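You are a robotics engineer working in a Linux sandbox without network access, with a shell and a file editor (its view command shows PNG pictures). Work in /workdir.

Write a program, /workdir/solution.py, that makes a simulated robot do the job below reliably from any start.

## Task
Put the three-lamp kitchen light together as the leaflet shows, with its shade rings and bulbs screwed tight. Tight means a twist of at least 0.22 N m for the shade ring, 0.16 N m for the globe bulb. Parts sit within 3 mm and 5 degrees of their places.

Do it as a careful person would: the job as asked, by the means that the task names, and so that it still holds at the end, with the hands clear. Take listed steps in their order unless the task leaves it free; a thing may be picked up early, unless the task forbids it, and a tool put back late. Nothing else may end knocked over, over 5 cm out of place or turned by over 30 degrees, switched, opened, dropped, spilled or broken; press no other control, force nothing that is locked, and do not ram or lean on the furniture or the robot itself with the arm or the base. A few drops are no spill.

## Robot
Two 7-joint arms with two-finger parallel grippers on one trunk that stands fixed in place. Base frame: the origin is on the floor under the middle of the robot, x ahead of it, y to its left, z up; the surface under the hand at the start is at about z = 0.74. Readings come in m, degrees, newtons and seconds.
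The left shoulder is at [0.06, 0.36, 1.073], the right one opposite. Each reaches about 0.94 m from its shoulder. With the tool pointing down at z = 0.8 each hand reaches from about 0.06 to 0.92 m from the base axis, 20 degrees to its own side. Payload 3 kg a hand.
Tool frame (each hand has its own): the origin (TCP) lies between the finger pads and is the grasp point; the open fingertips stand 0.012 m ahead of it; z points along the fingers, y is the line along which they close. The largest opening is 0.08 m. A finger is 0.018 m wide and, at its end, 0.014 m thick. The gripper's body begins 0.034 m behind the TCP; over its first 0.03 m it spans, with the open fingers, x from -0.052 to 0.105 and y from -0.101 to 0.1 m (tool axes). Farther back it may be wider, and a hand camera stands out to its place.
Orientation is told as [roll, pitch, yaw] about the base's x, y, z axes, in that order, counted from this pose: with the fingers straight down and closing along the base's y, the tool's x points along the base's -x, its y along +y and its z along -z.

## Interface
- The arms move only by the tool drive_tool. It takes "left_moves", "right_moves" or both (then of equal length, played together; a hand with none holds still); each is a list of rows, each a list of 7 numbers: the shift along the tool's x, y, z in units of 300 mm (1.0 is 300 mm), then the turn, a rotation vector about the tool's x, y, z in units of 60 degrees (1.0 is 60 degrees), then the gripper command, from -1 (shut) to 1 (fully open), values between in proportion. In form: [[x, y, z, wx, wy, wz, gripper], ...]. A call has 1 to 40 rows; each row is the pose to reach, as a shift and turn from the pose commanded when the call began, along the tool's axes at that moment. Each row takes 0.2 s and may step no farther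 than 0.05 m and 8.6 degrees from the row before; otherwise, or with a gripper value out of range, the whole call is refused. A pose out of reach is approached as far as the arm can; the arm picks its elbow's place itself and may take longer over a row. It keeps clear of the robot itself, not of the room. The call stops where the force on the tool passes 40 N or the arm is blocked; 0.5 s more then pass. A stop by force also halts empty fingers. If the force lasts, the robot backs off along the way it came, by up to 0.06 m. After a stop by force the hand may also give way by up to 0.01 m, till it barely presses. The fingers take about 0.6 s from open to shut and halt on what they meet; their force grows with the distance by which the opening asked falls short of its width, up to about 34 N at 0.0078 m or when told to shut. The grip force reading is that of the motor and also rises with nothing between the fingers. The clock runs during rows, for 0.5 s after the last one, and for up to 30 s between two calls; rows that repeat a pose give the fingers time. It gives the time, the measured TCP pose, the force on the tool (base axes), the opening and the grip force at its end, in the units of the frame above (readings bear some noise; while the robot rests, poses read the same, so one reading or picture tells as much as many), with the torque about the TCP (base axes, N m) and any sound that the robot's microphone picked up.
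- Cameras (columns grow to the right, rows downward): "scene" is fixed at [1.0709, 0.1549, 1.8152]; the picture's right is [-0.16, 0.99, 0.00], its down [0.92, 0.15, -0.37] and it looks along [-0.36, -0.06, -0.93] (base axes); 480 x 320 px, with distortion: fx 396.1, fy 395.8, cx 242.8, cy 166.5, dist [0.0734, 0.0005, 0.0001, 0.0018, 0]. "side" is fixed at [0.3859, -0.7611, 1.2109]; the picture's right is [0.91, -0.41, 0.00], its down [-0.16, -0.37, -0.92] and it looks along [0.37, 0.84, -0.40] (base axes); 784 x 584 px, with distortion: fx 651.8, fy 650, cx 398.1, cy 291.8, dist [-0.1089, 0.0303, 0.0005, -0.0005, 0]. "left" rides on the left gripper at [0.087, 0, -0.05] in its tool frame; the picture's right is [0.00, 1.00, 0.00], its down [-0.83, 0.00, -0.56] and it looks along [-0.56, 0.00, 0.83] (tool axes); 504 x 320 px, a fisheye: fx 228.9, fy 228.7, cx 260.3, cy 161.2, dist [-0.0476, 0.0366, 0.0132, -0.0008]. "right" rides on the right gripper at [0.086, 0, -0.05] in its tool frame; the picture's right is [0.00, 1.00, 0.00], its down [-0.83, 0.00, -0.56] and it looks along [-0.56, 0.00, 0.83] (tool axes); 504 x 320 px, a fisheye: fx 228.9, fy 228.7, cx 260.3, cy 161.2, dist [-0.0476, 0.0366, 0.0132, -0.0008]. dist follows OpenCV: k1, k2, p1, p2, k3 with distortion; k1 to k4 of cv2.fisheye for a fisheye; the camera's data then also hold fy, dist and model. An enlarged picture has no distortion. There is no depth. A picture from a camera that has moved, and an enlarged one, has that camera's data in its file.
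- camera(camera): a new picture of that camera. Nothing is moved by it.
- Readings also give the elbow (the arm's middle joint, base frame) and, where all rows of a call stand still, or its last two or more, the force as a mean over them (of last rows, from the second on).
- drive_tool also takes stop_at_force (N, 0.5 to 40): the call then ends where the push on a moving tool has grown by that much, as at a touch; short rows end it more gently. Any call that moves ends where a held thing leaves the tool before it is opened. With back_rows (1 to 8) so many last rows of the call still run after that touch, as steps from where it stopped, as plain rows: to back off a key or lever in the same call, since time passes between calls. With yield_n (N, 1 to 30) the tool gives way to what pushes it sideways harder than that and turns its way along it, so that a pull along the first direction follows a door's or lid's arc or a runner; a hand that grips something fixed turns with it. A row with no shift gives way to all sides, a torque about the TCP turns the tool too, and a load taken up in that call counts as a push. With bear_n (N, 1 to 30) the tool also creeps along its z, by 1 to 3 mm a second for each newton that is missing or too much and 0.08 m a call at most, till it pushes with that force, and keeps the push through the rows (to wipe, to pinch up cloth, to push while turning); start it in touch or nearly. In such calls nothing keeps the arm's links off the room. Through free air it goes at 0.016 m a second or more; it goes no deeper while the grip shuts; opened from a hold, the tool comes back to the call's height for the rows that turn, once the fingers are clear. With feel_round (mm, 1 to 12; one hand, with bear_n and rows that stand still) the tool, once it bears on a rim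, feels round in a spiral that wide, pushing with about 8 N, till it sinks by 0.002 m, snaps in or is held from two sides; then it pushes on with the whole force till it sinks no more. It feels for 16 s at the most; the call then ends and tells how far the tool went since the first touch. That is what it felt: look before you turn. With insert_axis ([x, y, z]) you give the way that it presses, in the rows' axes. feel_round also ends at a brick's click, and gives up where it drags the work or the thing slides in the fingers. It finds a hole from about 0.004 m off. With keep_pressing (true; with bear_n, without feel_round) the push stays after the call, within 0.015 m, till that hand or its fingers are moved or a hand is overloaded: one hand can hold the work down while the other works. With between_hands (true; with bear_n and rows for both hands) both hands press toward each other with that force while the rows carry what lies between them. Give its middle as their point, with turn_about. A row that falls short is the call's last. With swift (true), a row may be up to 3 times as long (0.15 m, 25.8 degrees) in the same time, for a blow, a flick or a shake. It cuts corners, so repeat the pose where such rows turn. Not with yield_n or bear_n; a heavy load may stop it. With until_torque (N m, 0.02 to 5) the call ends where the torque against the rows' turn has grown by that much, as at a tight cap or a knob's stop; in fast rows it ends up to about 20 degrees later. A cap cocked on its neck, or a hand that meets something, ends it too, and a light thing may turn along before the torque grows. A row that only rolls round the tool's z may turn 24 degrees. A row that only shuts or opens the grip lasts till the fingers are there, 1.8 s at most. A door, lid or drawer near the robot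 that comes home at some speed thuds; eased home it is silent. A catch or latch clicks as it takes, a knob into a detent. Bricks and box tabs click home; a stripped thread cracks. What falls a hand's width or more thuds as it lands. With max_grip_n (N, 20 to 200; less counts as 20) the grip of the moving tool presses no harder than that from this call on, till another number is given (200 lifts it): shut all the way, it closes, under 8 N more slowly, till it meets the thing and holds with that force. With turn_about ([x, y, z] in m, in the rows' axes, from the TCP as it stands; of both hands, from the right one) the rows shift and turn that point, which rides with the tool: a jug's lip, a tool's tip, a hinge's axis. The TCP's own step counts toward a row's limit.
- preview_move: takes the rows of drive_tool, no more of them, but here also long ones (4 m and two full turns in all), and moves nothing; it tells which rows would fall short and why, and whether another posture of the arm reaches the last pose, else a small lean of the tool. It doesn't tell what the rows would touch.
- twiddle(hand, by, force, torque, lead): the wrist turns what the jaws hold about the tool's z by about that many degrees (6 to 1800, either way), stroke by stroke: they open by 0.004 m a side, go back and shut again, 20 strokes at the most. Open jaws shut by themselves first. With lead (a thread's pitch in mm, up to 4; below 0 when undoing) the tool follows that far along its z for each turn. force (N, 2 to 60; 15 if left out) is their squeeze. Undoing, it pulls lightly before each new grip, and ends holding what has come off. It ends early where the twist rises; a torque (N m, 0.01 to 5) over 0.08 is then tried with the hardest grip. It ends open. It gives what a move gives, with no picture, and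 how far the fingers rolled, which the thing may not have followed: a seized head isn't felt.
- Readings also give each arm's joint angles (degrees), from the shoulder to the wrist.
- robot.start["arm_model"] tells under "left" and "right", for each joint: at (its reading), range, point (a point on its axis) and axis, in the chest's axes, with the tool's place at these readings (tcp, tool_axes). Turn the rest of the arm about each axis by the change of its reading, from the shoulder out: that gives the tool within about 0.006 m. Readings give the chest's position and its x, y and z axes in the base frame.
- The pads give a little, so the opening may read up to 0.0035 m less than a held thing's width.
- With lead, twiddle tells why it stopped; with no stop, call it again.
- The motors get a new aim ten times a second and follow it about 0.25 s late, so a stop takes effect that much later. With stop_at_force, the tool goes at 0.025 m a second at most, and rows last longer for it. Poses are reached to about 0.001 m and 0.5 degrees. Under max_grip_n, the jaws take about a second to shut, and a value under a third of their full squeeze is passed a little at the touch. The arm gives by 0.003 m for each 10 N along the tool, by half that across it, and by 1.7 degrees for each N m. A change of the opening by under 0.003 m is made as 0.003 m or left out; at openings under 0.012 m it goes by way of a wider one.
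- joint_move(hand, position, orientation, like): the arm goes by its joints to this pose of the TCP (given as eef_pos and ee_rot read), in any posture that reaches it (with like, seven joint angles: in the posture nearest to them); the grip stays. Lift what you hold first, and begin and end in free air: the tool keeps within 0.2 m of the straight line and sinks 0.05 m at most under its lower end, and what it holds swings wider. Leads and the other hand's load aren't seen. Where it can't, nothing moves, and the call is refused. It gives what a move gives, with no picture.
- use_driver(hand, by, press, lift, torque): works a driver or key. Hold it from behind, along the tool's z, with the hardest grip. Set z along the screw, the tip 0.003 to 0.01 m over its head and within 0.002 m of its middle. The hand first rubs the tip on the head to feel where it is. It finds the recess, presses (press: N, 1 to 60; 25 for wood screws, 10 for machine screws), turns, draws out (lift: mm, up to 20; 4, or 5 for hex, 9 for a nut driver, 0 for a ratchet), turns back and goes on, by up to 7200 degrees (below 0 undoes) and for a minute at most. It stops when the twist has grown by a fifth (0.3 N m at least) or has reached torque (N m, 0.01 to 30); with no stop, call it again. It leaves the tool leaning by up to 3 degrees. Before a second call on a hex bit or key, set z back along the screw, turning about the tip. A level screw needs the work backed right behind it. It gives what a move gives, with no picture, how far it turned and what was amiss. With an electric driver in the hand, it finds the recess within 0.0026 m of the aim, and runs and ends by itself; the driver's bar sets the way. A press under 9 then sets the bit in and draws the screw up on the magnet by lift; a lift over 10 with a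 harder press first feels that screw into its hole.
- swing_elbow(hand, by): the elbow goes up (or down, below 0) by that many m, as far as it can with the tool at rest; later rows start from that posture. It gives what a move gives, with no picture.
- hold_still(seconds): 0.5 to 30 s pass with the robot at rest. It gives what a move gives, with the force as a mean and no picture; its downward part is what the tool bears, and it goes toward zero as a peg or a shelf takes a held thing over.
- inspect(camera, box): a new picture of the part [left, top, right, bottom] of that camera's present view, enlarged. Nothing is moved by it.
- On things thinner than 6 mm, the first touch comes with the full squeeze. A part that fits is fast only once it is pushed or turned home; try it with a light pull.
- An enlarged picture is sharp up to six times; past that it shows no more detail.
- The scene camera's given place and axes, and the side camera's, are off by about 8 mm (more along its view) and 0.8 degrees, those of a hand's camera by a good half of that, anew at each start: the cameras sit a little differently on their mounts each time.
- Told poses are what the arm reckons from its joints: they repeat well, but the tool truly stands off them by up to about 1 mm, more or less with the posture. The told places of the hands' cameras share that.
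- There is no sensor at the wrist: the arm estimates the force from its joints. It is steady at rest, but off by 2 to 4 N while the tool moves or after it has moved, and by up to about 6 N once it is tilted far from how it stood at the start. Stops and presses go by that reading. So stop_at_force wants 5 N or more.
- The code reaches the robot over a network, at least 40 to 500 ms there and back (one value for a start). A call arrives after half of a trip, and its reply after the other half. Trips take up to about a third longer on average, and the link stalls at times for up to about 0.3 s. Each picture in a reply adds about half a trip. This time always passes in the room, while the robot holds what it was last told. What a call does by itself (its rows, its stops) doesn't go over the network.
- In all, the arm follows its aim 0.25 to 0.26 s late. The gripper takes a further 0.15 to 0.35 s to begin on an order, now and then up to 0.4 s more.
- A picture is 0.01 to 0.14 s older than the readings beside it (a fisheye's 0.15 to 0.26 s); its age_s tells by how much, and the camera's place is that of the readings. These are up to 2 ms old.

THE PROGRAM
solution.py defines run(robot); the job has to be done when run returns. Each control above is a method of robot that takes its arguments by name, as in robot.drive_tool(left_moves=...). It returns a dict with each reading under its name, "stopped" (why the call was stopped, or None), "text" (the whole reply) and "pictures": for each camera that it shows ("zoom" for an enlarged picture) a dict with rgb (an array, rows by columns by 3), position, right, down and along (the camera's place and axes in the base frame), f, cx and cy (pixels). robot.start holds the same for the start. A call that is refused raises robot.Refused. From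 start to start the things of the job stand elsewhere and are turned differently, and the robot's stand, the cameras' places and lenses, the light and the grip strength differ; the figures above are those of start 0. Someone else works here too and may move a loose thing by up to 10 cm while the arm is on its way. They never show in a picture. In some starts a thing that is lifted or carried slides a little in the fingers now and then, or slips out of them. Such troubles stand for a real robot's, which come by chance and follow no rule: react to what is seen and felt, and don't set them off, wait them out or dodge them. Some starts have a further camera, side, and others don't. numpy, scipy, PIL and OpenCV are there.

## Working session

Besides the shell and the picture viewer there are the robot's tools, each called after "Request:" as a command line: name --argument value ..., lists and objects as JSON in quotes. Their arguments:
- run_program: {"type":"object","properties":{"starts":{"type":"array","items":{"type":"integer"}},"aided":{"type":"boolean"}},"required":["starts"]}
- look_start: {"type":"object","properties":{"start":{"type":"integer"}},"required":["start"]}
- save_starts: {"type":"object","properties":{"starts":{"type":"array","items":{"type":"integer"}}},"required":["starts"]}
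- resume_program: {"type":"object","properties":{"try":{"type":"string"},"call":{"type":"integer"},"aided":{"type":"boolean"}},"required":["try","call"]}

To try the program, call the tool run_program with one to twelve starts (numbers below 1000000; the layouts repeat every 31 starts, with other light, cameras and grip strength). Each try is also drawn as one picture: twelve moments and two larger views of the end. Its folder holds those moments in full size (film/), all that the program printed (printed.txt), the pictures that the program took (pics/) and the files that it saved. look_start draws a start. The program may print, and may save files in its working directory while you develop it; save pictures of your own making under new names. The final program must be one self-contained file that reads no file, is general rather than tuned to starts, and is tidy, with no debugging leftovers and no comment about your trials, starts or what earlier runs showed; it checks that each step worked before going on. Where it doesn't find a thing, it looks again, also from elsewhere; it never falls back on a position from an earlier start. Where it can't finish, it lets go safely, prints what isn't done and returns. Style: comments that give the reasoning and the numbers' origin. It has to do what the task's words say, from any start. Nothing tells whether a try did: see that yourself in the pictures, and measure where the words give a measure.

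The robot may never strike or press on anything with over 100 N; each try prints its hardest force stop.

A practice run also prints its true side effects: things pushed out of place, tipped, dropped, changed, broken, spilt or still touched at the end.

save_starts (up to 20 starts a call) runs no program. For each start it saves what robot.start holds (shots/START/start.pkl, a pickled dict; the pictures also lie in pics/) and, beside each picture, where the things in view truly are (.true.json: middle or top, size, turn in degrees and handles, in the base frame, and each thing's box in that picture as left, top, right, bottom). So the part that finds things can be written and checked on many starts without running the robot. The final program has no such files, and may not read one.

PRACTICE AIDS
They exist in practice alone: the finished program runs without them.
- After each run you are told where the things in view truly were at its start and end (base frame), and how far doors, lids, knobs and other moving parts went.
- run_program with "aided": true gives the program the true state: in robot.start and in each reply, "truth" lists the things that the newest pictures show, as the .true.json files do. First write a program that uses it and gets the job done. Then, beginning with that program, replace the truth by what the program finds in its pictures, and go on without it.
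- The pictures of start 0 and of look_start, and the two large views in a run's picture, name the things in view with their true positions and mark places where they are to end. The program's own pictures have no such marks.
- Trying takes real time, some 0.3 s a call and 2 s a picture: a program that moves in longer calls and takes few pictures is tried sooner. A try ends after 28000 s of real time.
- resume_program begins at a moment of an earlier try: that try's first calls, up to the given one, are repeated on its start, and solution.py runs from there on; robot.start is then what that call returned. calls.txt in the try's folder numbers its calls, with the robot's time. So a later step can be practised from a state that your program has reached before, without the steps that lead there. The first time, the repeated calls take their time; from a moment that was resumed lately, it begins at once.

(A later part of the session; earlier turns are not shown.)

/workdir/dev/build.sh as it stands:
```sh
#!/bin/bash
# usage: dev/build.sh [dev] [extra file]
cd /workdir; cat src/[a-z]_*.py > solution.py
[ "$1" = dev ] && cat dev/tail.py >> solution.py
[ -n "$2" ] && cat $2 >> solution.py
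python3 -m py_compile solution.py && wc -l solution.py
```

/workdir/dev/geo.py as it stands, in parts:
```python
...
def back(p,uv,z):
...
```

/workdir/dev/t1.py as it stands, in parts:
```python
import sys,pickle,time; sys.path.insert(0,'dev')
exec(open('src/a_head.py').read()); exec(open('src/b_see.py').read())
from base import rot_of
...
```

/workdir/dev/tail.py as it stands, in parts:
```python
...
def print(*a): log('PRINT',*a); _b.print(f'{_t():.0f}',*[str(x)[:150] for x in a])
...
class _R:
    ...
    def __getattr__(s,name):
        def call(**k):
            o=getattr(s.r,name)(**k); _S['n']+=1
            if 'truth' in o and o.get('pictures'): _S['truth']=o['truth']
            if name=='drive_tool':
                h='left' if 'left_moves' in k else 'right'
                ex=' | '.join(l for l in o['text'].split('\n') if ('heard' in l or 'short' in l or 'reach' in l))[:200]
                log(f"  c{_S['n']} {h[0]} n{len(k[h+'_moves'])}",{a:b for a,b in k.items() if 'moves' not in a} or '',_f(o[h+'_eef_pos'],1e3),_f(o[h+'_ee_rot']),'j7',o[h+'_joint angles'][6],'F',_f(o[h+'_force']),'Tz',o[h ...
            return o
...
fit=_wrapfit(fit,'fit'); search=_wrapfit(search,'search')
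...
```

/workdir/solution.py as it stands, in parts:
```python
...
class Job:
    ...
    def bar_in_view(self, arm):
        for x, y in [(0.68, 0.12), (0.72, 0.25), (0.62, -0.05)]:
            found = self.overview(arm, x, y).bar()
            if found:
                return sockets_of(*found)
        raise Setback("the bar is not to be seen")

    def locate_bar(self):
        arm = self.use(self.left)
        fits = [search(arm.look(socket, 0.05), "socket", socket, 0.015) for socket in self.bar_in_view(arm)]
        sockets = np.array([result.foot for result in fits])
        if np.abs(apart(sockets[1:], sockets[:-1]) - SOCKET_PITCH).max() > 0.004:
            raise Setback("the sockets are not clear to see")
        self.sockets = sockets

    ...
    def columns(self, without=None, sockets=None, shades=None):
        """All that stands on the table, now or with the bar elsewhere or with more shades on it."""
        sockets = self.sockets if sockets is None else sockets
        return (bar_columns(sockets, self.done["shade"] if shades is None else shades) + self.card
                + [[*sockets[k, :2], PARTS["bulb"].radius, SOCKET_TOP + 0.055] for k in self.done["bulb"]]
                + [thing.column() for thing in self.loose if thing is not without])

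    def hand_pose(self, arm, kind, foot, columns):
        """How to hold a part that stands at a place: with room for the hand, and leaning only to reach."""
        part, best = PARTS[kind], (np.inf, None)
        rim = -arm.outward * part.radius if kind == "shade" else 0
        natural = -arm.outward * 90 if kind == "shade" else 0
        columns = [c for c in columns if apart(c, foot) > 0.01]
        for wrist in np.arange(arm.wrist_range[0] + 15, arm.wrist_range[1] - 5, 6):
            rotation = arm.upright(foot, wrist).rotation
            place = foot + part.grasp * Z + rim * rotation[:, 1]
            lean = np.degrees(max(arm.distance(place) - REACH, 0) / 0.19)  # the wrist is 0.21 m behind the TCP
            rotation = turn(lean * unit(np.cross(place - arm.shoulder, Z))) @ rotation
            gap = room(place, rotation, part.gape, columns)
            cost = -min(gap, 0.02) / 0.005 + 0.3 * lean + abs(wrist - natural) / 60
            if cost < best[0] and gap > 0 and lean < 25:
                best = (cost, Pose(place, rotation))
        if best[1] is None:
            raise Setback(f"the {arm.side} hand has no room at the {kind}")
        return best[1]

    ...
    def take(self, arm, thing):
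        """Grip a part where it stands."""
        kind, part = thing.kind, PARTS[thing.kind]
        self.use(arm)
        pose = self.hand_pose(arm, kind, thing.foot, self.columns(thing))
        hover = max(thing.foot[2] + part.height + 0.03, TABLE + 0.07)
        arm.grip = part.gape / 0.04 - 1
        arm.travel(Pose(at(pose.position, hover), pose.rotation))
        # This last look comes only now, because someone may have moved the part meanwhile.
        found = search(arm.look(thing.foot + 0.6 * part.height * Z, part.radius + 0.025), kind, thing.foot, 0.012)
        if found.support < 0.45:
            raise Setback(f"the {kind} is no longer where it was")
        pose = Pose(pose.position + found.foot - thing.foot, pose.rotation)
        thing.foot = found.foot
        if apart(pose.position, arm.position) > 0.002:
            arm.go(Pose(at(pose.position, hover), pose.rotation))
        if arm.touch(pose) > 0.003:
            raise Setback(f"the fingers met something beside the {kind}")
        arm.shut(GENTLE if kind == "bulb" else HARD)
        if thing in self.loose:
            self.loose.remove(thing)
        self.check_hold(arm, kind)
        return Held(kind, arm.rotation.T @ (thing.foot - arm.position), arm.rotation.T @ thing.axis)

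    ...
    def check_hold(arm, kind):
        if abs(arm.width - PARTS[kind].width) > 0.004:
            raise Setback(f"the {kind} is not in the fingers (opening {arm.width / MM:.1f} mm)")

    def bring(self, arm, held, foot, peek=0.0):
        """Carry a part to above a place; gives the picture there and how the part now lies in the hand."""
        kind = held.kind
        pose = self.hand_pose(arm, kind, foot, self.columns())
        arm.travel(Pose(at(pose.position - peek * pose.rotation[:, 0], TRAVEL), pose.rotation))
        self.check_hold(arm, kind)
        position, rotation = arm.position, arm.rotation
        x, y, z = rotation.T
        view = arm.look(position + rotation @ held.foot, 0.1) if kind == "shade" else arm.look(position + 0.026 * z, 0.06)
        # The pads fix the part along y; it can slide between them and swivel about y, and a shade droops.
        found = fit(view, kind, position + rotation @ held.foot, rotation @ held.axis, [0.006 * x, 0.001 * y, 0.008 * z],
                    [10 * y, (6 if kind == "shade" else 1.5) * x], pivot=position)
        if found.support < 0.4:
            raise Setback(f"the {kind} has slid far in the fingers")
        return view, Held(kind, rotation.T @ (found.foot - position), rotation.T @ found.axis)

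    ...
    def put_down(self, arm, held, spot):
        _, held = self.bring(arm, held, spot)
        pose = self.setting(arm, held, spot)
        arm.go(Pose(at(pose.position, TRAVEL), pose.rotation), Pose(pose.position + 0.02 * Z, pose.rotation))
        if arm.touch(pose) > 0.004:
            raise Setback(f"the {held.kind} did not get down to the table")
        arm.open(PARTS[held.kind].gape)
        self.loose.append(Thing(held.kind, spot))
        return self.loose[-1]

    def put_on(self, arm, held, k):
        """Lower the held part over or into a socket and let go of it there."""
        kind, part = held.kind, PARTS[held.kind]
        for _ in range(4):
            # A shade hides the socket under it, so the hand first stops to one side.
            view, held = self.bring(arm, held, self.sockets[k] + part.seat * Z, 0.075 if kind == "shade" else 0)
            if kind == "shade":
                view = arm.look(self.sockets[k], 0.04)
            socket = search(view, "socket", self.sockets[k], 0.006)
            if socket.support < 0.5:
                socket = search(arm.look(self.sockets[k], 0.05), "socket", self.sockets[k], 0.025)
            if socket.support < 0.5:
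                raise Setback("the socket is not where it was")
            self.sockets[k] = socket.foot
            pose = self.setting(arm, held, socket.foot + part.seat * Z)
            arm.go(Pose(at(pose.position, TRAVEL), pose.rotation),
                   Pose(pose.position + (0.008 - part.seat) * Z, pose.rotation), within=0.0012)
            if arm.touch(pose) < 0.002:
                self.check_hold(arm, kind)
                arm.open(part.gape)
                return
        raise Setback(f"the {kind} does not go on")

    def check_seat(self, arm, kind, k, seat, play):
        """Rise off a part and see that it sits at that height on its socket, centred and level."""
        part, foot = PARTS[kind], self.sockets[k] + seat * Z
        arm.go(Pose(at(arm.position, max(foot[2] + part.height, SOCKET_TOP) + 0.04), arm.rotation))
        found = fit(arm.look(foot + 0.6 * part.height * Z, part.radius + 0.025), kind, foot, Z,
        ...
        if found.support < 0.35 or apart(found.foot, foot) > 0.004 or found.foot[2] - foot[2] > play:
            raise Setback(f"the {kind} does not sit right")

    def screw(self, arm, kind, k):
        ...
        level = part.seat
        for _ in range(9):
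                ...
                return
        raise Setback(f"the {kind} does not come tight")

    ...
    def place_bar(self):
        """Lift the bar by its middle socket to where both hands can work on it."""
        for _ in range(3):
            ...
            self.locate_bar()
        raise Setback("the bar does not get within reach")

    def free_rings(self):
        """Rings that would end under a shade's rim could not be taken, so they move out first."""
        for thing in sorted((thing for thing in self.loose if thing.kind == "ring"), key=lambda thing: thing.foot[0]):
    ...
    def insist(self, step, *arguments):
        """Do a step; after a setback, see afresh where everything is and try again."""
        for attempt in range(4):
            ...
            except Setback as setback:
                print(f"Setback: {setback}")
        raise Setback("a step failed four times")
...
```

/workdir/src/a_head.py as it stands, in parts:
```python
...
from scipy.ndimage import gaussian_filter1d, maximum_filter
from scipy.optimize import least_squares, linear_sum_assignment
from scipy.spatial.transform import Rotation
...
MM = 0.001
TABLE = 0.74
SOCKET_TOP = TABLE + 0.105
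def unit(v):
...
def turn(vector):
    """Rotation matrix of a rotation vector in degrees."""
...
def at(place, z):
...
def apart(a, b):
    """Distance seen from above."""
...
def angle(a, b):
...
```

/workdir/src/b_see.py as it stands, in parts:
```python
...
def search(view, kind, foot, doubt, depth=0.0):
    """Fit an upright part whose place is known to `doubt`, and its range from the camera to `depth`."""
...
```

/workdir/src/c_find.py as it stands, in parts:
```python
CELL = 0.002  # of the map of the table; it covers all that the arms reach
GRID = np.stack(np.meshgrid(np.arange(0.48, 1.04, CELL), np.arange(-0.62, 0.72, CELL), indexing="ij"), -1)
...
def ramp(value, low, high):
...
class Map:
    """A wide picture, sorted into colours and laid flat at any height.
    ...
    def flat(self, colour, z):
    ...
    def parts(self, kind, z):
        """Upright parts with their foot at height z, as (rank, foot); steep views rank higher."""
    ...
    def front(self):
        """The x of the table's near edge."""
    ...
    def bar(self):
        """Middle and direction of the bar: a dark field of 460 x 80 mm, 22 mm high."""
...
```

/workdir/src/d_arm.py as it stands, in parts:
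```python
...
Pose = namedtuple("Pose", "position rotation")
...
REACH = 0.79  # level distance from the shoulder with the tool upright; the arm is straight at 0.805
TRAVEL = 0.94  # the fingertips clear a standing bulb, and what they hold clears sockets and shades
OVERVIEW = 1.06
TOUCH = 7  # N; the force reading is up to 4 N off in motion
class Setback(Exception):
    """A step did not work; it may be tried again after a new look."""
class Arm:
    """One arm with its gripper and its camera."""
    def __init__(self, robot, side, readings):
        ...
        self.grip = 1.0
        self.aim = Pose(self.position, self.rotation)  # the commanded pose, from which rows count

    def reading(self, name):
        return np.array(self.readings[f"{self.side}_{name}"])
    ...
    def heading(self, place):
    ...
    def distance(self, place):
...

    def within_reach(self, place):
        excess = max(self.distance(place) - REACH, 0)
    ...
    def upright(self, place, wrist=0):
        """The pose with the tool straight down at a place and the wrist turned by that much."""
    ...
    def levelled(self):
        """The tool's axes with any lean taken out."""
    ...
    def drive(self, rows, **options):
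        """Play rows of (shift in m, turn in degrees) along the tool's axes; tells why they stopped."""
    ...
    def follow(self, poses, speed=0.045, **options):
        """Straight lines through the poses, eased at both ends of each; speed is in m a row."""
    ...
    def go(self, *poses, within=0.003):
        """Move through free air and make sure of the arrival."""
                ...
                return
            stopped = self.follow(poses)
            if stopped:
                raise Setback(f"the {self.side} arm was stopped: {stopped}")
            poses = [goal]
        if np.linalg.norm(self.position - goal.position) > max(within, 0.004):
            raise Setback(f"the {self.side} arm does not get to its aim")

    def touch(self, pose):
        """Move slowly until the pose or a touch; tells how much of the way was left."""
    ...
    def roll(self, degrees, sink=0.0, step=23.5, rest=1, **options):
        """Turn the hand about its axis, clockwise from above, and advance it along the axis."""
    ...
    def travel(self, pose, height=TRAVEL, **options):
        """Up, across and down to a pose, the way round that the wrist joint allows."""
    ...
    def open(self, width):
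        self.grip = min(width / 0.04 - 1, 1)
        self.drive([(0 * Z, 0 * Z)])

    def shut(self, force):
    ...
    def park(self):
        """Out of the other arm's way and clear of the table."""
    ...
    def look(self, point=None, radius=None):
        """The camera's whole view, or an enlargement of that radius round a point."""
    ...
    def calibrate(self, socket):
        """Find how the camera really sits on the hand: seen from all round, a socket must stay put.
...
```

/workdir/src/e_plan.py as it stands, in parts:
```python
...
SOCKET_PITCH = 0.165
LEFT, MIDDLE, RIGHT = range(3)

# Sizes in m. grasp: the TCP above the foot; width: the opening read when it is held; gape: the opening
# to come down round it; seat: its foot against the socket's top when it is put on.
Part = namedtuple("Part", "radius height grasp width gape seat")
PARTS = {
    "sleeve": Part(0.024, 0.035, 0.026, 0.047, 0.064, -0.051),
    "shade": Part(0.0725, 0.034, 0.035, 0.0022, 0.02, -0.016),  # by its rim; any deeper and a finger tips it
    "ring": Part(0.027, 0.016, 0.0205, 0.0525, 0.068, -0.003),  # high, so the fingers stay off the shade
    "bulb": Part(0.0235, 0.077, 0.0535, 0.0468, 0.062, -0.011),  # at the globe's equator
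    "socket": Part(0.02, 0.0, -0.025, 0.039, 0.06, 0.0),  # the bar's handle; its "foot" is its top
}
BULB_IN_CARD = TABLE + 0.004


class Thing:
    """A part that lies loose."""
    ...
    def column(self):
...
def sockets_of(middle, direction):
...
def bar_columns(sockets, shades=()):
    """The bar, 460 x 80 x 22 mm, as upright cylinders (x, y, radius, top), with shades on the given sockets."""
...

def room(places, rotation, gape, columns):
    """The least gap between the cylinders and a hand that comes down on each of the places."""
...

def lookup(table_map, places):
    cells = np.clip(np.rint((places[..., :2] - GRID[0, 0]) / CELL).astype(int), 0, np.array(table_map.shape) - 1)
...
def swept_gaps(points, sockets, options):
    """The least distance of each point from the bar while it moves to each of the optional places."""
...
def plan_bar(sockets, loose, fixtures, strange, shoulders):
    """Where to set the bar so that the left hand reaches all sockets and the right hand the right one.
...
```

```bash
cd /workdir && mkdir -p old && cp -r src old/src_013 && python3 - <<'E'
import re
p='src/a_head.py'; s=open(p).read()
s=s.replace("from scipy.optimize import least_squares, linear_sum_assignment","from scipy.optimize import least_squares")
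open(p,'w').write(s)

p='src/d_arm.py'; s=open(p).read()
s=s.replace('''        self.aim = Pose(self.position, self.rotation)  # the commanded pose, from which rows count
''','''        self.aim = Pose(self.position, self.rotation)  # the commanded pose, from which rows count
        self.origin = None  # where it took what it holds
''')
s=s.replace('''    def within_reach(self, place):''','''    def reaches(self, pose):
        """The wrist lies 0.21 m behind the TCP and can get 0.807 m from the shoulder."""
        return np.linalg.norm(pose.position - 0.21 * pose.rotation[:, 2] - self.shoulder) < 0.802

    def wrists(self):
        """The turns of the wrist to choose a hold from."""
        return np.arange(self.wrist_range[0] + 15, self.wrist_range[1] - 5, 6)

    def within_reach(self, place):''')
s=s.replace('''            stopped = self.follow(poses)
            if stopped:
                raise Setback(f"the {self.side} arm was stopped: {stopped}")
''','''            stopped = self.follow(poses)
            if stopped:
                raise Setback(f"the {self.side} arm was stopped: {stopped}")
            if np.linalg.norm(self.reading("force")) > 1.5 * TOUCH:
                raise Setback(f"the {self.side} hand has met something")
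''')
s=s.replace('''        self.grip = min(width / 0.04 - 1, 1)
        self.drive([(0 * Z, 0 * Z)])
''','''        self.grip, self.origin = min(width / 0.04 - 1, 1), None
        self.drive([(0 * Z, 0 * Z)])
''')
open(p,'w').write(s)

p='src/e_plan.py'; s=open(p).read()
a=s.index('def room(places'); b=s.index('def lookup(')
s=s[:a]+'''def hand_points(gape):
    """Points on the lower faces of the hand, in the tool's axes."""
    # From x, to x, half the width and z of: fingertips, finger roots, body, camera, and the last two farther back.
    faces = [(-0.01, 0.01, gape / 2 + 0.015, 0.012), (-0.012, 0.012, gape / 2 + 0.03, -0.012),
             (-0.032, 0.032, 0.101, -0.034), (-0.052, 0.105, 0.04, -0.034),
             (-0.032, 0.032, 0.101, -0.08), (-0.052, 0.105, 0.04, -0.08)]
    return np.array([[x, y, z] for x0, x1, half, z in faces for x in np.linspace(x0, x1, int((x1 - x0) / 0.015) + 2)
                     for y in np.linspace(-half, half, int(half / 0.0075) + 2)])


Choice = namedtuple("Choice", "cost room pose")


def choose(arm, kind, foot, options, columns):
    """The best of some (cost, pose) at a part: within reach, and with room to come straight down."""
    hand, best = hand_points(PARTS[kind].gape), Choice(np.inf, -np.inf, None)
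    columns = np.array([c for c in columns if 0.01 < apart(c, foot) < 0.3] + [[0, 0, 0, 0]])
    for cost, pose in sorted(options, key=lambda option: option[0]):
        if cost < best.cost and arm.reaches(pose):
            points = pose.position + hand @ pose.rotation.T
            gaps = apart(points[:, None], columns) - columns[:, 2]
            room = np.min(gaps[points[:, 2:] < columns[:, 3] + 0.004], initial=0.02)  # 20 mm are plenty
            cost += (0.02 - room) / 0.005
            if cost < best.cost and room > 0 and points[:, 2].min() > TABLE + MM:
                best = Choice(cost, room, pose)
    return best


def awkward(arm, kind, wrist):
    """A shade is best held by the rim next to the shoulder, all else with the wrist straight."""
    return abs(wrist + (arm.outward * 90 if kind == "shade" else 0)) / 60


def taking(arm, kind, foot, columns, pitches=(0,)):
    """How to grip a standing part. The hand leans only to reach it, or by one of `pitches` to get at it."""
    part, options = PARTS[kind], []
    for wrist, pitch in itertools.product(arm.wrists(), pitches):
        rotation = arm.upright(foot, wrist).rotation
        place = foot + part.grasp * Z - (arm.outward * part.radius if kind == "shade" else 0) * rotation[:, 1]
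        place[2] += 0.009 * np.sin(np.radians(abs(pitch)))  # a fingertip's corner comes that much lower
        lean = np.degrees(max(arm.distance(place) - REACH, 0) / 0.19)
        rotation = turn(lean * unit(np.cross(place - arm.shoulder, Z))) @ rotation @ turn(pitch * Y)
        if lean < part.lean:
            options.append((0.3 * (lean + abs(pitch)) + awkward(arm, kind, wrist), Pose(place, rotation)))
    return choose(arm, kind, foot, options, columns)


def righted(rotation, held, foot):
    """The hand's pose, near that level rotation, for the held part to stand upright at a place."""
    axis = rotation @ held.axis
    if angle(axis, Z) > 1.5:  # less is within the error of a fit
        rotation = turn(angle(axis, Z) * unit(np.cross(axis, Z))) @ rotation
    return Pose(foot - rotation @ held.foot, rotation)


def placing(arm, held, foot, columns):
    """How to set the held part upright at a place."""
    options = [(awkward(arm, held.kind, wrist), righted(arm.upright(foot, wrist).rotation, held, foot))
               for wrist in arm.wrists()]
    return choose(arm, held.kind, foot, options, columns)


'''+s[b:]
a=s.index('# Sizes in m.'); b=s.index('BULB_IN_CARD')
s=s[:a]+'''# Sizes in m. grasp: the TCP above the foot; width: the opening read when it is held; gape: the opening
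# to come down round it; seat: its foot against the socket's top when it is put on; lean: how many
# degrees the hand may lean in order to reach it.
Part = namedtuple("Part", "radius height grasp width gape seat lean")
PARTS = {
    "sleeve": Part(0.024, 0.035, 0.026, 0.047, 0.064, -0.051, 7),
    "shade": Part(0.0725, 0.034, 0.035, 0.0022, 0.02, -0.016, 25),  # by its rim; any deeper and a finger tips it
    "ring": Part(0.027, 0.016, 0.015, 0.0525, 0.068, -0.003, 5),  # the fingertips are 3 mm off the table
    "bulb": Part(0.0235, 0.077, 0.0535, 0.0468, 0.062, -0.011, 12),  # at the globe's equator
    "socket": Part(0.02, 0.0, -0.025, 0.039, 0.06, 0.0, 15),  # the bar's handle; its "foot" is its top
}
Held = namedtuple("Held", "kind foot axis")  # in the tool's axes
'''+s[b:]
open(p,'w').write(s)
E
cat > src/f_job.py <<'E'


# ---------------------------------------------------------------- the job

STEPS = ("sleeve", "shade", "ring", "bulb")
# In m. home: the foot against the socket's top when it is tight; grasp: the TCP above the foot while
# screwing, for a ring so high that the fingers stay off the shade.
Thread = namedtuple("Thread", "pitch home grasp")
THREADS = {"ring": Thread(0.003, -0.014, 0.0205), "bulb": Thread(0.0036, -0.022, 0.0535)}
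TIGHT = 0.32  # N m: the larger twist asked for, 0.22, and 0.1 for the noise of the reading
GENTLE, FIRM, HARD = 22, 28, 200  # N of grip; a firm grip slips at well over TIGHT, but spares the thread
PITCHES = (0, -12, 12, -24, 24)
# Where the left hand stands to look over the table, and where else if something is missing.
LOOKOUTS = (((0.68, 0.12), (0.68, 0.4), (0.62, -0.16)), ((0.56, 0.0), (0.74, 0.26), (0.58, 0.46), (0.52, -0.26)))


class Job:
    def __init__(self, robot):
        readings = dict(robot.start)
        self.left, self.right = Arm(robot, "left", readings), Arm(robot, "right", readings)
        self.sockets = None
        self.loose = []
        self.card = []
        self.front = self.strange = None
        self.done = {kind: set() for kind in STEPS}
        self.offered = set()  # (kind, socket) where a part may have been left unfinished

    # ---- knowing where things are

    def use(self, arm):
        (self.right if arm is self.left else self.left).park()
        if not arm.calibrated:
            if self.sockets is None:
                self.sockets = self.bar_in_view(arm)
            arm.calibrate(self.sockets[arm.distance(self.sockets).argmin()])
        return arm

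    def overview(self, arm, x, y):
        arm.grip = 1
        arm.travel(arm.upright(arm.within_reach(np.array([x, y, OVERVIEW])), -arm.heading([x, y])), within=0.015)
        return Map(arm.look())

    def bar_in_view(self, arm):
        for x, y in [(0.68, 0.12), (0.72, 0.25), (0.62, -0.05)]:
            found = self.overview(arm, x, y).bar()
            if found:
                return sockets_of(*found)
        raise Setback("the bar is not to be seen")

    def locate_bar(self):
        if not self.left.calibrated:
            self.sockets = None
        arm = self.use(self.left)
        fits = [search(arm.look(socket, 0.05), "socket", socket, 0.015) for socket in self.bar_in_view(arm)]
        sockets = np.array([result.foot for result in fits])
        if np.abs(apart(sockets[1:], sockets[:-1]) - SOCKET_PITCH).max() > 0.004:
            raise Setback("the sockets are not clear to see")
        self.sockets = sockets

    def survey(self):
        """Find all parts that are not in their places yet."""
        arm = self.use(self.left)
        left_over = []
        for kind, k in self.offered:
            found = self.look_at_socket(arm, kind, k)
            if found.support > 0.6:
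                left_over.append(Thing(kind, found.foot, found.axis))
        maps = []
        for places in LOOKOUTS:
            maps += [self.overview(arm, x, y) for x, y in places]
            self.loose = list(left_over)
            for kind in ("shade", "sleeve", "ring", "bulb"):
                z = BULB_IN_CARD if kind == "bulb" else TABLE
                for _, foot in sorted((seen for m in maps for seen in m.parts(kind, z)), key=lambda seen: -seen[0]):
                    taken = np.array(bar_columns(self.sockets) + [thing.column() for thing in self.loose])
                    if self.missing(kind) and np.all(apart(taken, foot) > taken[:, 2] + PARTS[kind].radius - 0.015):
                        self.loose.append(Thing(kind, foot))
            if not any(map(self.missing, STEPS)):
                break
        if not self.card:  # 200 x 64 x 24 mm, under the three bulbs
            self.card = [[*thing.foot[:2], 0.046, TABLE + 0.024] for thing in self.things("bulb")]
        if self.strange is None:
            self.front = max(m.front() for m in maps)
            known = np.max([m.flat("wood", TABLE) for m in maps], axis=0) > 0.5
            for x, y, radius, top in self.columns():  # with what each hides behind it
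                known |= apart(GRID, [x, y]) < radius + 0.01 + min(top - TABLE, 0.04)
            other = cv2.morphologyEx((~known & (GRID[..., 0] > self.front + 0.03)).astype(np.uint8),
                                     cv2.MORPH_OPEN, np.ones((11, 11)))
            self.strange = cv2.distanceTransform(1 - other, cv2.DIST_L2, 5) * CELL

    def things(self, kind):
        return [thing for thing in self.loose if thing.kind == kind]

    def missing(self, kind):
        return len(self.things(kind)) + len(self.done[kind]) < 3

    def columns(self, without=None, sockets=None, shades=None):
        """All that stands on the table, now or with the bar elsewhere or with more shades on it."""
        sockets = self.sockets if sockets is None else sockets
        return (bar_columns(sockets, self.done["shade"] if shades is None else shades) + self.card
                + [[*sockets[k, :2], PARTS["bulb"].radius, SOCKET_TOP + 0.055] for k in self.done["bulb"]]
                + [thing.column() for thing in self.loose if thing is not without])

    def look_at_socket(self, arm, kind, k):
        """See from just above a socket whether and how a part sits on it."""
        part, foot = PARTS[kind], self.sockets[k] + PARTS[kind].seat * Z
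        height = max(foot[2] + part.height, SOCKET_TOP) + 0.04
        if apart(arm.position, foot) < part.radius + 0.01 and arm.position[2] < height:
            arm.go(Pose(at(arm.position, height), arm.rotation))
        else:
            arm.grip = 1
            arm.travel(arm.upright(arm.within_reach(at(foot, height))))
        middle = foot + 0.6 * part.height * Z
        view = arm.look(middle, part.radius + 0.025)
        return max((fit(view, kind, foot + dz * Z, Z, [0.003 * X, 0.003 * Y, 0.005 * Z], [4 * X, 4 * Y], middle + dz * Z)
                    for dz in (-0.009, 0, 0.009)), key=lambda result: result.support)

    def level_on(self, kind, k, foot, axis):
        """How high a part's foot is against the socket's top, if it sits centred and straight."""
        middle = foot + 0.6 * PARTS[kind].height * axis  # a fit is surest here
        return foot[2] - SOCKET_TOP if apart(middle, self.sockets[k]) < 0.004 and angle(axis, Z) < 6 else np.inf

    # ---- single moves

    def take(self, arm, thing):
        """Grip a part where it stands."""
        kind, part = thing.kind, PARTS[thing.kind]
        self.use(arm)
        pose = taking(arm, kind, thing.foot, self.columns(thing), PITCHES).pose
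        if pose is None:
            raise Setback(f"the {arm.side} hand has no room at the {kind}")
        hover = max(thing.foot[2] + part.height + 0.03, TABLE + 0.07)
        arm.grip = part.gape / 0.04 - 1
        arm.travel(Pose(at(pose.position, hover), pose.rotation))
        # This last look comes only now, because someone may have moved the part meanwhile.
        found = search(arm.look(thing.foot + 0.6 * part.height * Z, part.radius + 0.025), kind, thing.foot, 0.012)
        if found.support < 0.45:
            raise Setback(f"the {kind} is no longer where it was")
        pose = Pose(pose.position + found.foot - thing.foot, pose.rotation)
        thing.foot = found.foot
        if apart(pose.position, arm.position) > 0.002:
            arm.go(Pose(at(pose.position, hover), pose.rotation))
        if arm.touch(pose) > 0.003:
            raise Setback(f"the fingers met something beside the {kind}")
        arm.shut(GENTLE if kind == "bulb" else HARD)
        self.check_hold(arm, kind)
        if thing in self.loose:
            self.loose.remove(thing)
            arm.origin = pose
        return Held(kind, arm.rotation.T @ (thing.foot - arm.position), arm.rotation.T @ Z)

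    @staticmethod
    def check_hold(arm, kind):
        if abs(arm.width - PARTS[kind].width) > 0.004:
            raise Setback(f"the {kind} is not in the fingers (opening {arm.width / MM:.1f} mm)")

    def bring(self, arm, held, foot, peek=0.0):
        """Carry a part to above a place; gives the picture there and how the part now lies in the hand."""
        kind = held.kind
        # The pads fix a part along y. It can slide between them and swivel about y, a shade droops,
        # and a globe turns any way.
        about_x, about_y = {"shade": (6, 10), "bulb": (20, 20)}.get(kind, (1.5, 10))
        for _ in range(2):
            pose = placing(arm, held, foot, self.columns()).pose
            if pose is None:
                raise Setback(f"the {arm.side} hand has no room to set the {kind} down")
            arm.travel(Pose(at(pose.position - peek * pose.rotation[:, 0], TRAVEL), pose.rotation))
            self.check_hold(arm, kind)
            position, rotation = arm.position, arm.rotation
            x, y, z = rotation.T
            view = arm.look(*((position + rotation @ held.foot, 0.1) if kind == "shade" else (position + 0.026 * z, 0.06)))
            found = fit(view, kind, position + rotation @ held.foot, rotation @ held.axis,
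                        [0.006 * x, 0.001 * y, 0.008 * z], [about_x * x, about_y * y], pivot=position)
            if found.support < 0.4:
                raise Setback(f"the {kind} has slid far in the fingers")
            held = Held(kind, rotation.T @ (found.foot - position), rotation.T @ found.axis)
            if angle(found.axis, Z) < 6:  # or else the hand has to lean anew, and looks again
                break
        return view, held

    def put_down(self, arm, held, spot):
        _, held = self.bring(arm, held, spot)
        pose = righted(arm.levelled(), held, spot)
        arm.go(Pose(at(pose.position, TRAVEL), pose.rotation), Pose(pose.position + 0.02 * Z, pose.rotation))
        if arm.touch(pose) > 0.004:
            raise Setback(f"the {held.kind} did not get down to the table")
        arm.open(PARTS[held.kind].gape)
        self.loose.append(Thing(held.kind, spot))
        return self.loose[-1]

    def put_on(self, arm, held, k):
        """Lower the held part over or into a socket and let go of it there."""
        kind, part = held.kind, PARTS[held.kind]
        for _ in range(4):
            # A shade hides the socket under it, so the hand first stops to one side.
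            view, held = self.bring(arm, held, self.sockets[k] + part.seat * Z, 0.075 if kind == "shade" else 0)
            if kind == "shade":
                view = arm.look(self.sockets[k], 0.04)
            socket = search(view, "socket", self.sockets[k], 0.006)
            if socket.support < 0.5:
                socket = search(arm.look(self.sockets[k], 0.05), "socket", self.sockets[k], 0.025)
            if socket.support < 0.5:
                raise Setback("the socket is not where it was")
            self.sockets[k] = socket.foot
            self.offered.add((kind, k))
            pose = righted(arm.levelled(), held, socket.foot + part.seat * Z)
            arm.go(Pose(at(pose.position, TRAVEL), pose.rotation),
                   Pose(pose.position + (0.008 - part.seat) * Z, pose.rotation), within=0.0012)
            if arm.touch(pose) < 0.002:
                self.check_hold(arm, kind)
                arm.open(part.gape)
                return
        raise Setback(f"the {kind} does not go on")

    def screw(self, arm, kind, k, level):
        """Screw a part down from that level, in strokes of the wrist, until it is tight."""
        part, thread, socket = PARTS[kind], THREADS[kind], self.sockets[k]
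        lowest = thread.home + 0.0015
        stopped, stalls = None, 0
        for _ in range(16):
            place = socket + (max(level, lowest) + thread.grasp) * Z
            if apart(arm.position, place) > 0.02 or arm.position[2] > place[2] + 0.02:
                arm.grip = part.gape / 0.04 - 1
                arm.travel(arm.upright(place + 0.035 * Z))
                if arm.touch(arm.upright(place)) > 0.003:
                    raise Setback(f"the fingers met something beside the {kind}")
            arm.go(Pose(place, arm.levelled()), within=0.004)
            arm.roll(arm.wrist - arm.wrist_range[1], arm.aim.position[2] - place[2])
            arm.go(Pose(place, arm.levelled()), within=0.001)
            arm.shut(FIRM if stopped else GENTLE)
            self.check_hold(arm, kind)
            start = arm.wrist
            stroke = start - arm.wrist_range[0] - 15
            stopped = arm.roll(stroke, np.clip(level - lowest, 0, thread.pitch * stroke / 360), step=20, until_torque=TIGHT)
            turned = start - arm.wrist
            level -= thread.pitch * turned / 360
            arm.open(part.gape)
            # Noise ends a stroke now and then. A tight part ends every stroke at once: within the 20 degrees
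            # that the stop may take, and a little for the pads.
            stalls = stalls + 1 if stopped and turned < 35 else 0
            if stalls == 2:
                return
        raise Setback(f"the {kind} does not come tight")

    # ---- making room

    def room_at(self, kind, foot, columns):
        """The room that the better placed hand has for taking a part there without leaning."""
        return max(taking(arm, kind, foot, columns).room for arm in (self.left, self.right))

    def set_aside(self, arm, thing, sockets, shades):
        """Move a part to where the left hand can take it once the bar is there and has those shades."""
        kind, radius = thing.kind, PARTS[thing.kind].radius
        spots = np.c_[GRID[::5, ::5].reshape(-1, 2), np.full(GRID[::5, ::5, 0].size, TABLE)]
        spots = spots[(spots[:, 0] > self.front + radius + 0.015) & (lookup(self.strange, spots) > radius + 0.07)
                      & (np.maximum(arm.distance(spots), self.left.distance(spots)) < REACH - 0.01)]
        now, later = self.columns(thing), self.columns(thing, sockets, shades)
        columns = np.array(now + later)
        gap = np.minimum((apart(spots[:, None], columns) - columns[:, 2]).min(1),
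                         swept_gaps(spots, self.sockets, sockets[None])[0]) - radius
        spots, gap = spots[gap > 0.015], gap[gap > 0.015]
        costs = apart(spots, thing.foot) + 10 * np.maximum(0.035 - gap, 0)
        last = bar_columns(sockets, range(3)) + later if kind == "ring" else later
        best = (np.inf, None)
        for k in costs.argsort():
            if costs[k] < best[0]:
                rooms = [taking(hand, kind, spots[k], among).room
                         for hand, among in ((arm, now), (self.left, later), (self.left, last))]
                cost = costs[k] + ramp(-np.array(rooms), -0.014, -0.004) @ [1, 1, 0.4]
                if cost < best[0] and min(rooms[:2]) > 0.002:
                    best = (cost, spots[k])
        if best[1] is None:
            raise Setback(f"there is no free place for the {kind}")
        return self.put_down(arm, self.take(arm, thing), best[1])

    def hand_for(self, thing, handicap):
        """The hand that takes a part more easily, with a handicap for the right one; None if neither can."""
        costs = [taking(arm, thing.kind, thing.foot, self.columns(thing), PITCHES).cost for arm in (self.left, self.right)]
        if min(costs) < np.inf:
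            return self.left if costs[0] < costs[1] + handicap else self.right
        return None

    def clear_away(self, things, sockets, shades):
        """Set parts aside, first those that a hand gets at."""
        while things:
            free = [thing for thing in things if self.hand_for(thing, 0)]
            if not free:
                raise Setback(f"no hand has room at the {things[0].kind}")
            things.remove(free[0])
            self.set_aside(self.hand_for(free[0], 3), free[0], sockets, shades)

    def place_bar(self):
        """Lift the bar by its middle socket to where both hands can work on it."""
        for _ in range(3):
            if max(self.left.distance(self.sockets).max(), self.right.distance(self.sockets[RIGHT])) < REACH + 0.003:
                return
            goal = plan_bar(self.sockets, self.loose, self.card, self.strange, [self.left.shoulder, self.right.shoulder])
            self.clear_away([thing for thing in self.things("sleeve") + self.things("ring")
                             if swept_gaps(thing.foot[None], self.sockets, goal[None])[0, 0] < PARTS[thing.kind].radius + 0.008
                             or self.room_at(thing.kind, thing.foot, bar_columns(goal)) < 0.005], goal, ())
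            arm, handle = self.left, Thing("socket", self.sockets[MIDDLE])
            self.take(arm, handle)
            before, after = (unit(s[LEFT] - s[RIGHT]) for s in (self.sockets, goal))
            start = arm.origin = arm.aim
            end = Pose(start.position + goal[MIDDLE] - handle.foot,
                       turn(np.degrees(np.arcsin(np.cross(before, after)))) @ start.rotation)
            lift = 0.013 * Z  # its 15 N pull the arm down by 5 mm of this
            stopped = arm.follow([Pose(start.position + lift, start.rotation), Pose(end.position + lift, end.rotation), end],
                                 speed=0.015)
            if stopped:
                arm.touch(Pose(at(arm.position, end.position[2]), arm.rotation))
            arm.open(PARTS["socket"].gape)
            self.locate_bar()
        raise Setback("the bar does not get within reach")

    def free_rings(self):
        """Rings that would end under a shade's rim could not be taken, so they move out first."""
        self.clear_away([thing for thing in sorted(self.things("ring"), key=lambda thing: thing.foot[0])
                         if self.room_at("ring", thing.foot, self.columns(thing, shades=range(3))) < 0.006],
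                        self.sockets, range(3))

    # ---- the leaflet's steps

    def fetch(self, kind, k):
        """Take a part for a socket; gives the hand that has it and how it holds it."""
        # First what was left on the light. The right socket gets what lies worst for the left hand.
        for thing in sorted(self.things(kind), key=lambda thing: (
                thing.foot[2] < TABLE + 0.03, self.left.distance(thing.foot) * (-1 if k == RIGHT else 1))):
            arm = self.hand_for(thing, 1 if k == RIGHT else 3)
            if arm is self.right and k != RIGHT:
                if kind == "bulb":  # it cannot stand on the table, so the right socket holds it for the left hand
                    self.put_on(arm, self.take(arm, thing), RIGHT)
                    thing = Thing(kind, self.sockets[RIGHT] + PARTS[kind].seat * Z)
                    self.loose.append(thing)
                else:
                    thing = self.set_aside(arm, thing, self.sockets, self.done["shade"])
                arm = self.left
            if arm:
                return arm, self.take(arm, thing)
        raise Setback(f"no {kind} is to be seen that a hand can take")

    def install(self, kind, k):
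        seat = PARTS[kind].seat
        levels = {thing: self.level_on(kind, k, thing.foot, thing.axis) for thing in self.things(kind)}
        thing = min(levels, key=levels.get, default=None)
        if thing and abs(levels[thing] - seat + 0.006) < 0.009:  # on already, and perhaps screwed part way
            self.loose.remove(thing)
            arm, level = self.use(self.left), levels[thing]
        else:
            arm, held = self.fetch(kind, k)
            self.put_on(arm, held, k)
            level = seat
        if kind in THREADS:
            self.screw(arm, kind, k, level)
        found = self.look_at_socket(arm, kind, k)
        home = THREADS[kind].home if kind in THREADS else seat
        if found.support < 0.4 or self.level_on(kind, k, found.foot, found.axis) > home + 0.0025:
            raise Setback(f"the {kind} does not sit right")
        self.done[kind].add(k)
        self.offered.discard((kind, k))

    def let_go(self):
        """Empty the hands: what is still held goes back to where it was taken."""
        for arm in (self.left, self.right):
            if arm.grip < 0:
                try:
                    if arm.origin and arm.width > 0.001 and arm.reading("finger_force") > 5:
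                        arm.travel(Pose(arm.origin.position + 0.025 * Z, arm.origin.rotation))
                        arm.touch(arm.origin)
                except Setback:
                    arm.touch(Pose(at(arm.position, TABLE + 0.015), arm.rotation))
                arm.open(min(arm.width + 0.016, 0.08))

    def insist(self, step, *arguments):
        """Do a step; after a setback, see afresh where everything is and try again."""
        for attempt in range(6):
            try:
                if attempt:
                    self.let_go()
                    if not self.done["shade"] and not self.offered:
                        self.locate_bar()
                    self.survey()
                return step(*arguments)
            except Setback as setback:
                print(f"Setback: {setback}")
        raise Setback("a step failed six times")

    def assemble(self):
        self.insist(self.locate_bar)
        self.insist(self.survey)
        self.insist(self.place_bar)
        for kind in STEPS:
            if kind == "shade":
                self.insist(self.free_rings)
            # The right socket stays free for passing bulbs on, and so gets its own last.
            for k in (LEFT, MIDDLE, RIGHT) if kind == "bulb" else (RIGHT, MIDDLE, LEFT):
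                self.insist(self.install, kind, k)


def run(robot):
    job = Job(robot)
    for action in (job.assemble, job.let_go, job.left.park, job.right.park):
        try:
            action()
        except (Setback, robot.Refused) as trouble:
            print(f"Could not {action.__name__.replace('_', ' ')}: {trouble}")
    undone = [f"{side} {kind}" for kind in STEPS for k, side in enumerate(("left", "middle", "right"))
              if k not in job.done[kind]]
    print("Not done: " + ", ".join(undone) if undone else "The light is assembled, with rings and bulbs tight.")
E
dev/build.sh; cat dev/t5.py | head -50; cat dev/stats.py | head -40
```

```text
1081 solution.py
exec(open('dev/t1.py').read().split("if __name__")[0])
for f in('c_find','d_arm','e_plan'): exec(open(f'src/{f}.py').read())
from stats import truth
N={'brass sleeve':'sleeve','shade ring':'ring','barn shade':'shade','globe bulb':'bulb'}
ims=[]
for i in range(31):
    T=truth(i); b=[t for t in T if t['name'].startswith('three')][0]; a=np.radians(b['yaw']); u=-np.array([np.cos(a),np.sin(a),0])
    S=sockets_of(np.array(b['centre']),u)
    loose=[Thing(N[t['name']],at(t['centre'],t['foot_top_z'][0])) for t in T if t['name'] in N]
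    fx=[[*t.foot[:2],.046,.764] for t in loose if t.kind=='bulb']
    t0=time.time(); P=plan_bar(S,loose,fx,[np.array([.06,.36]),np.array([.06,-.36])]); dt=time.time()-t0
    im=np.full((200,440,3),255,np.uint8); px=lambda p:(int((.6-p[1])*400),int((1.02-p[0])*400))
    for c in bar_columns(S): cv2.circle(im,px(c),int(c[2]*400),(210,210,210),-1)
    for c in bar_columns(P,range(3)): cv2.circle(im,px(c),int(c[2]*400),(0,0,0),1)
    for c in fx: cv2.circle(im,px(c),int(c[2]*400),(0,100,200),1)
    for t in loose: cv2.circle(im,px(t.foot),int(PARTS[t.kind].radius*400),{'sleeve':(0,200,255),'ring':(0,0,0),'shade':(0,160,0),'bulb':(255,0,0)}[t.kind],2)
    cv2.line(im,px([.54,1]),px([.54,-1]),(0,0,0)); ims.append(im)
    C=bar_columns(P,range(3))
    print(i,P[2,:2],'move',round(apart(P[1],S[1]),3),'room',{k:[int(1e3*best_room(k,t.foot,(C if k!='sleeve' else bar_columns(P))+[o.column() for o in loose if o is not t and o.kind==k])) for t in loose if t.kind==k] for k in('sleeve','ring','bulb')}) if i%3==0 else 0
print(dt); montage(ims[:28],4,'tmp/m.png',labels=list(range(31)))
import json,pickle,glob,numpy as np
np.set_printoptions(precision=3,suppress=True,linewidth=200)
def truth(i):
    T={}
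    for f in glob.glob(f'shots/{i}/pics/*.true.json'):
        for t in json.load(open(f))['things']:
            T[(t['name'],tuple(t['centre']))]=t
    return list(T.values())
if __name__=='__main__':
  from collections import defaultdict
  A=defaultdict(list)
  for i in range(31):
    s=pickle.load(open(f'shots/{i}/start.pkl','rb'))
    T=truth(i)
    print(i,len(T),'L',s['left_eef_pos'],s['left_ee_rot'],'R',s['right_eef_pos'],s['right_ee_rot'],'chest',s['chest position'], list(s['pictures']))
    for n in ['three-lamp light bar','barn shade','brass sleeve','shade ring','globe bulb','bulb holder card']:
        L=[t for t in T if t['name']==n]
        print('    ',n[-8:],[(t['centre'][0],t['centre'][1]) for t in L],L[0]['size'],L[0]['foot_top_z'],L[0]['yaw'])
        A[n]+=[t['centre'] for t in L]
    print('   other',[t for t in T if t['name'] not in A])
  for n in A: print(n,np.min(A[n],0),np.max(A[n],0))
```

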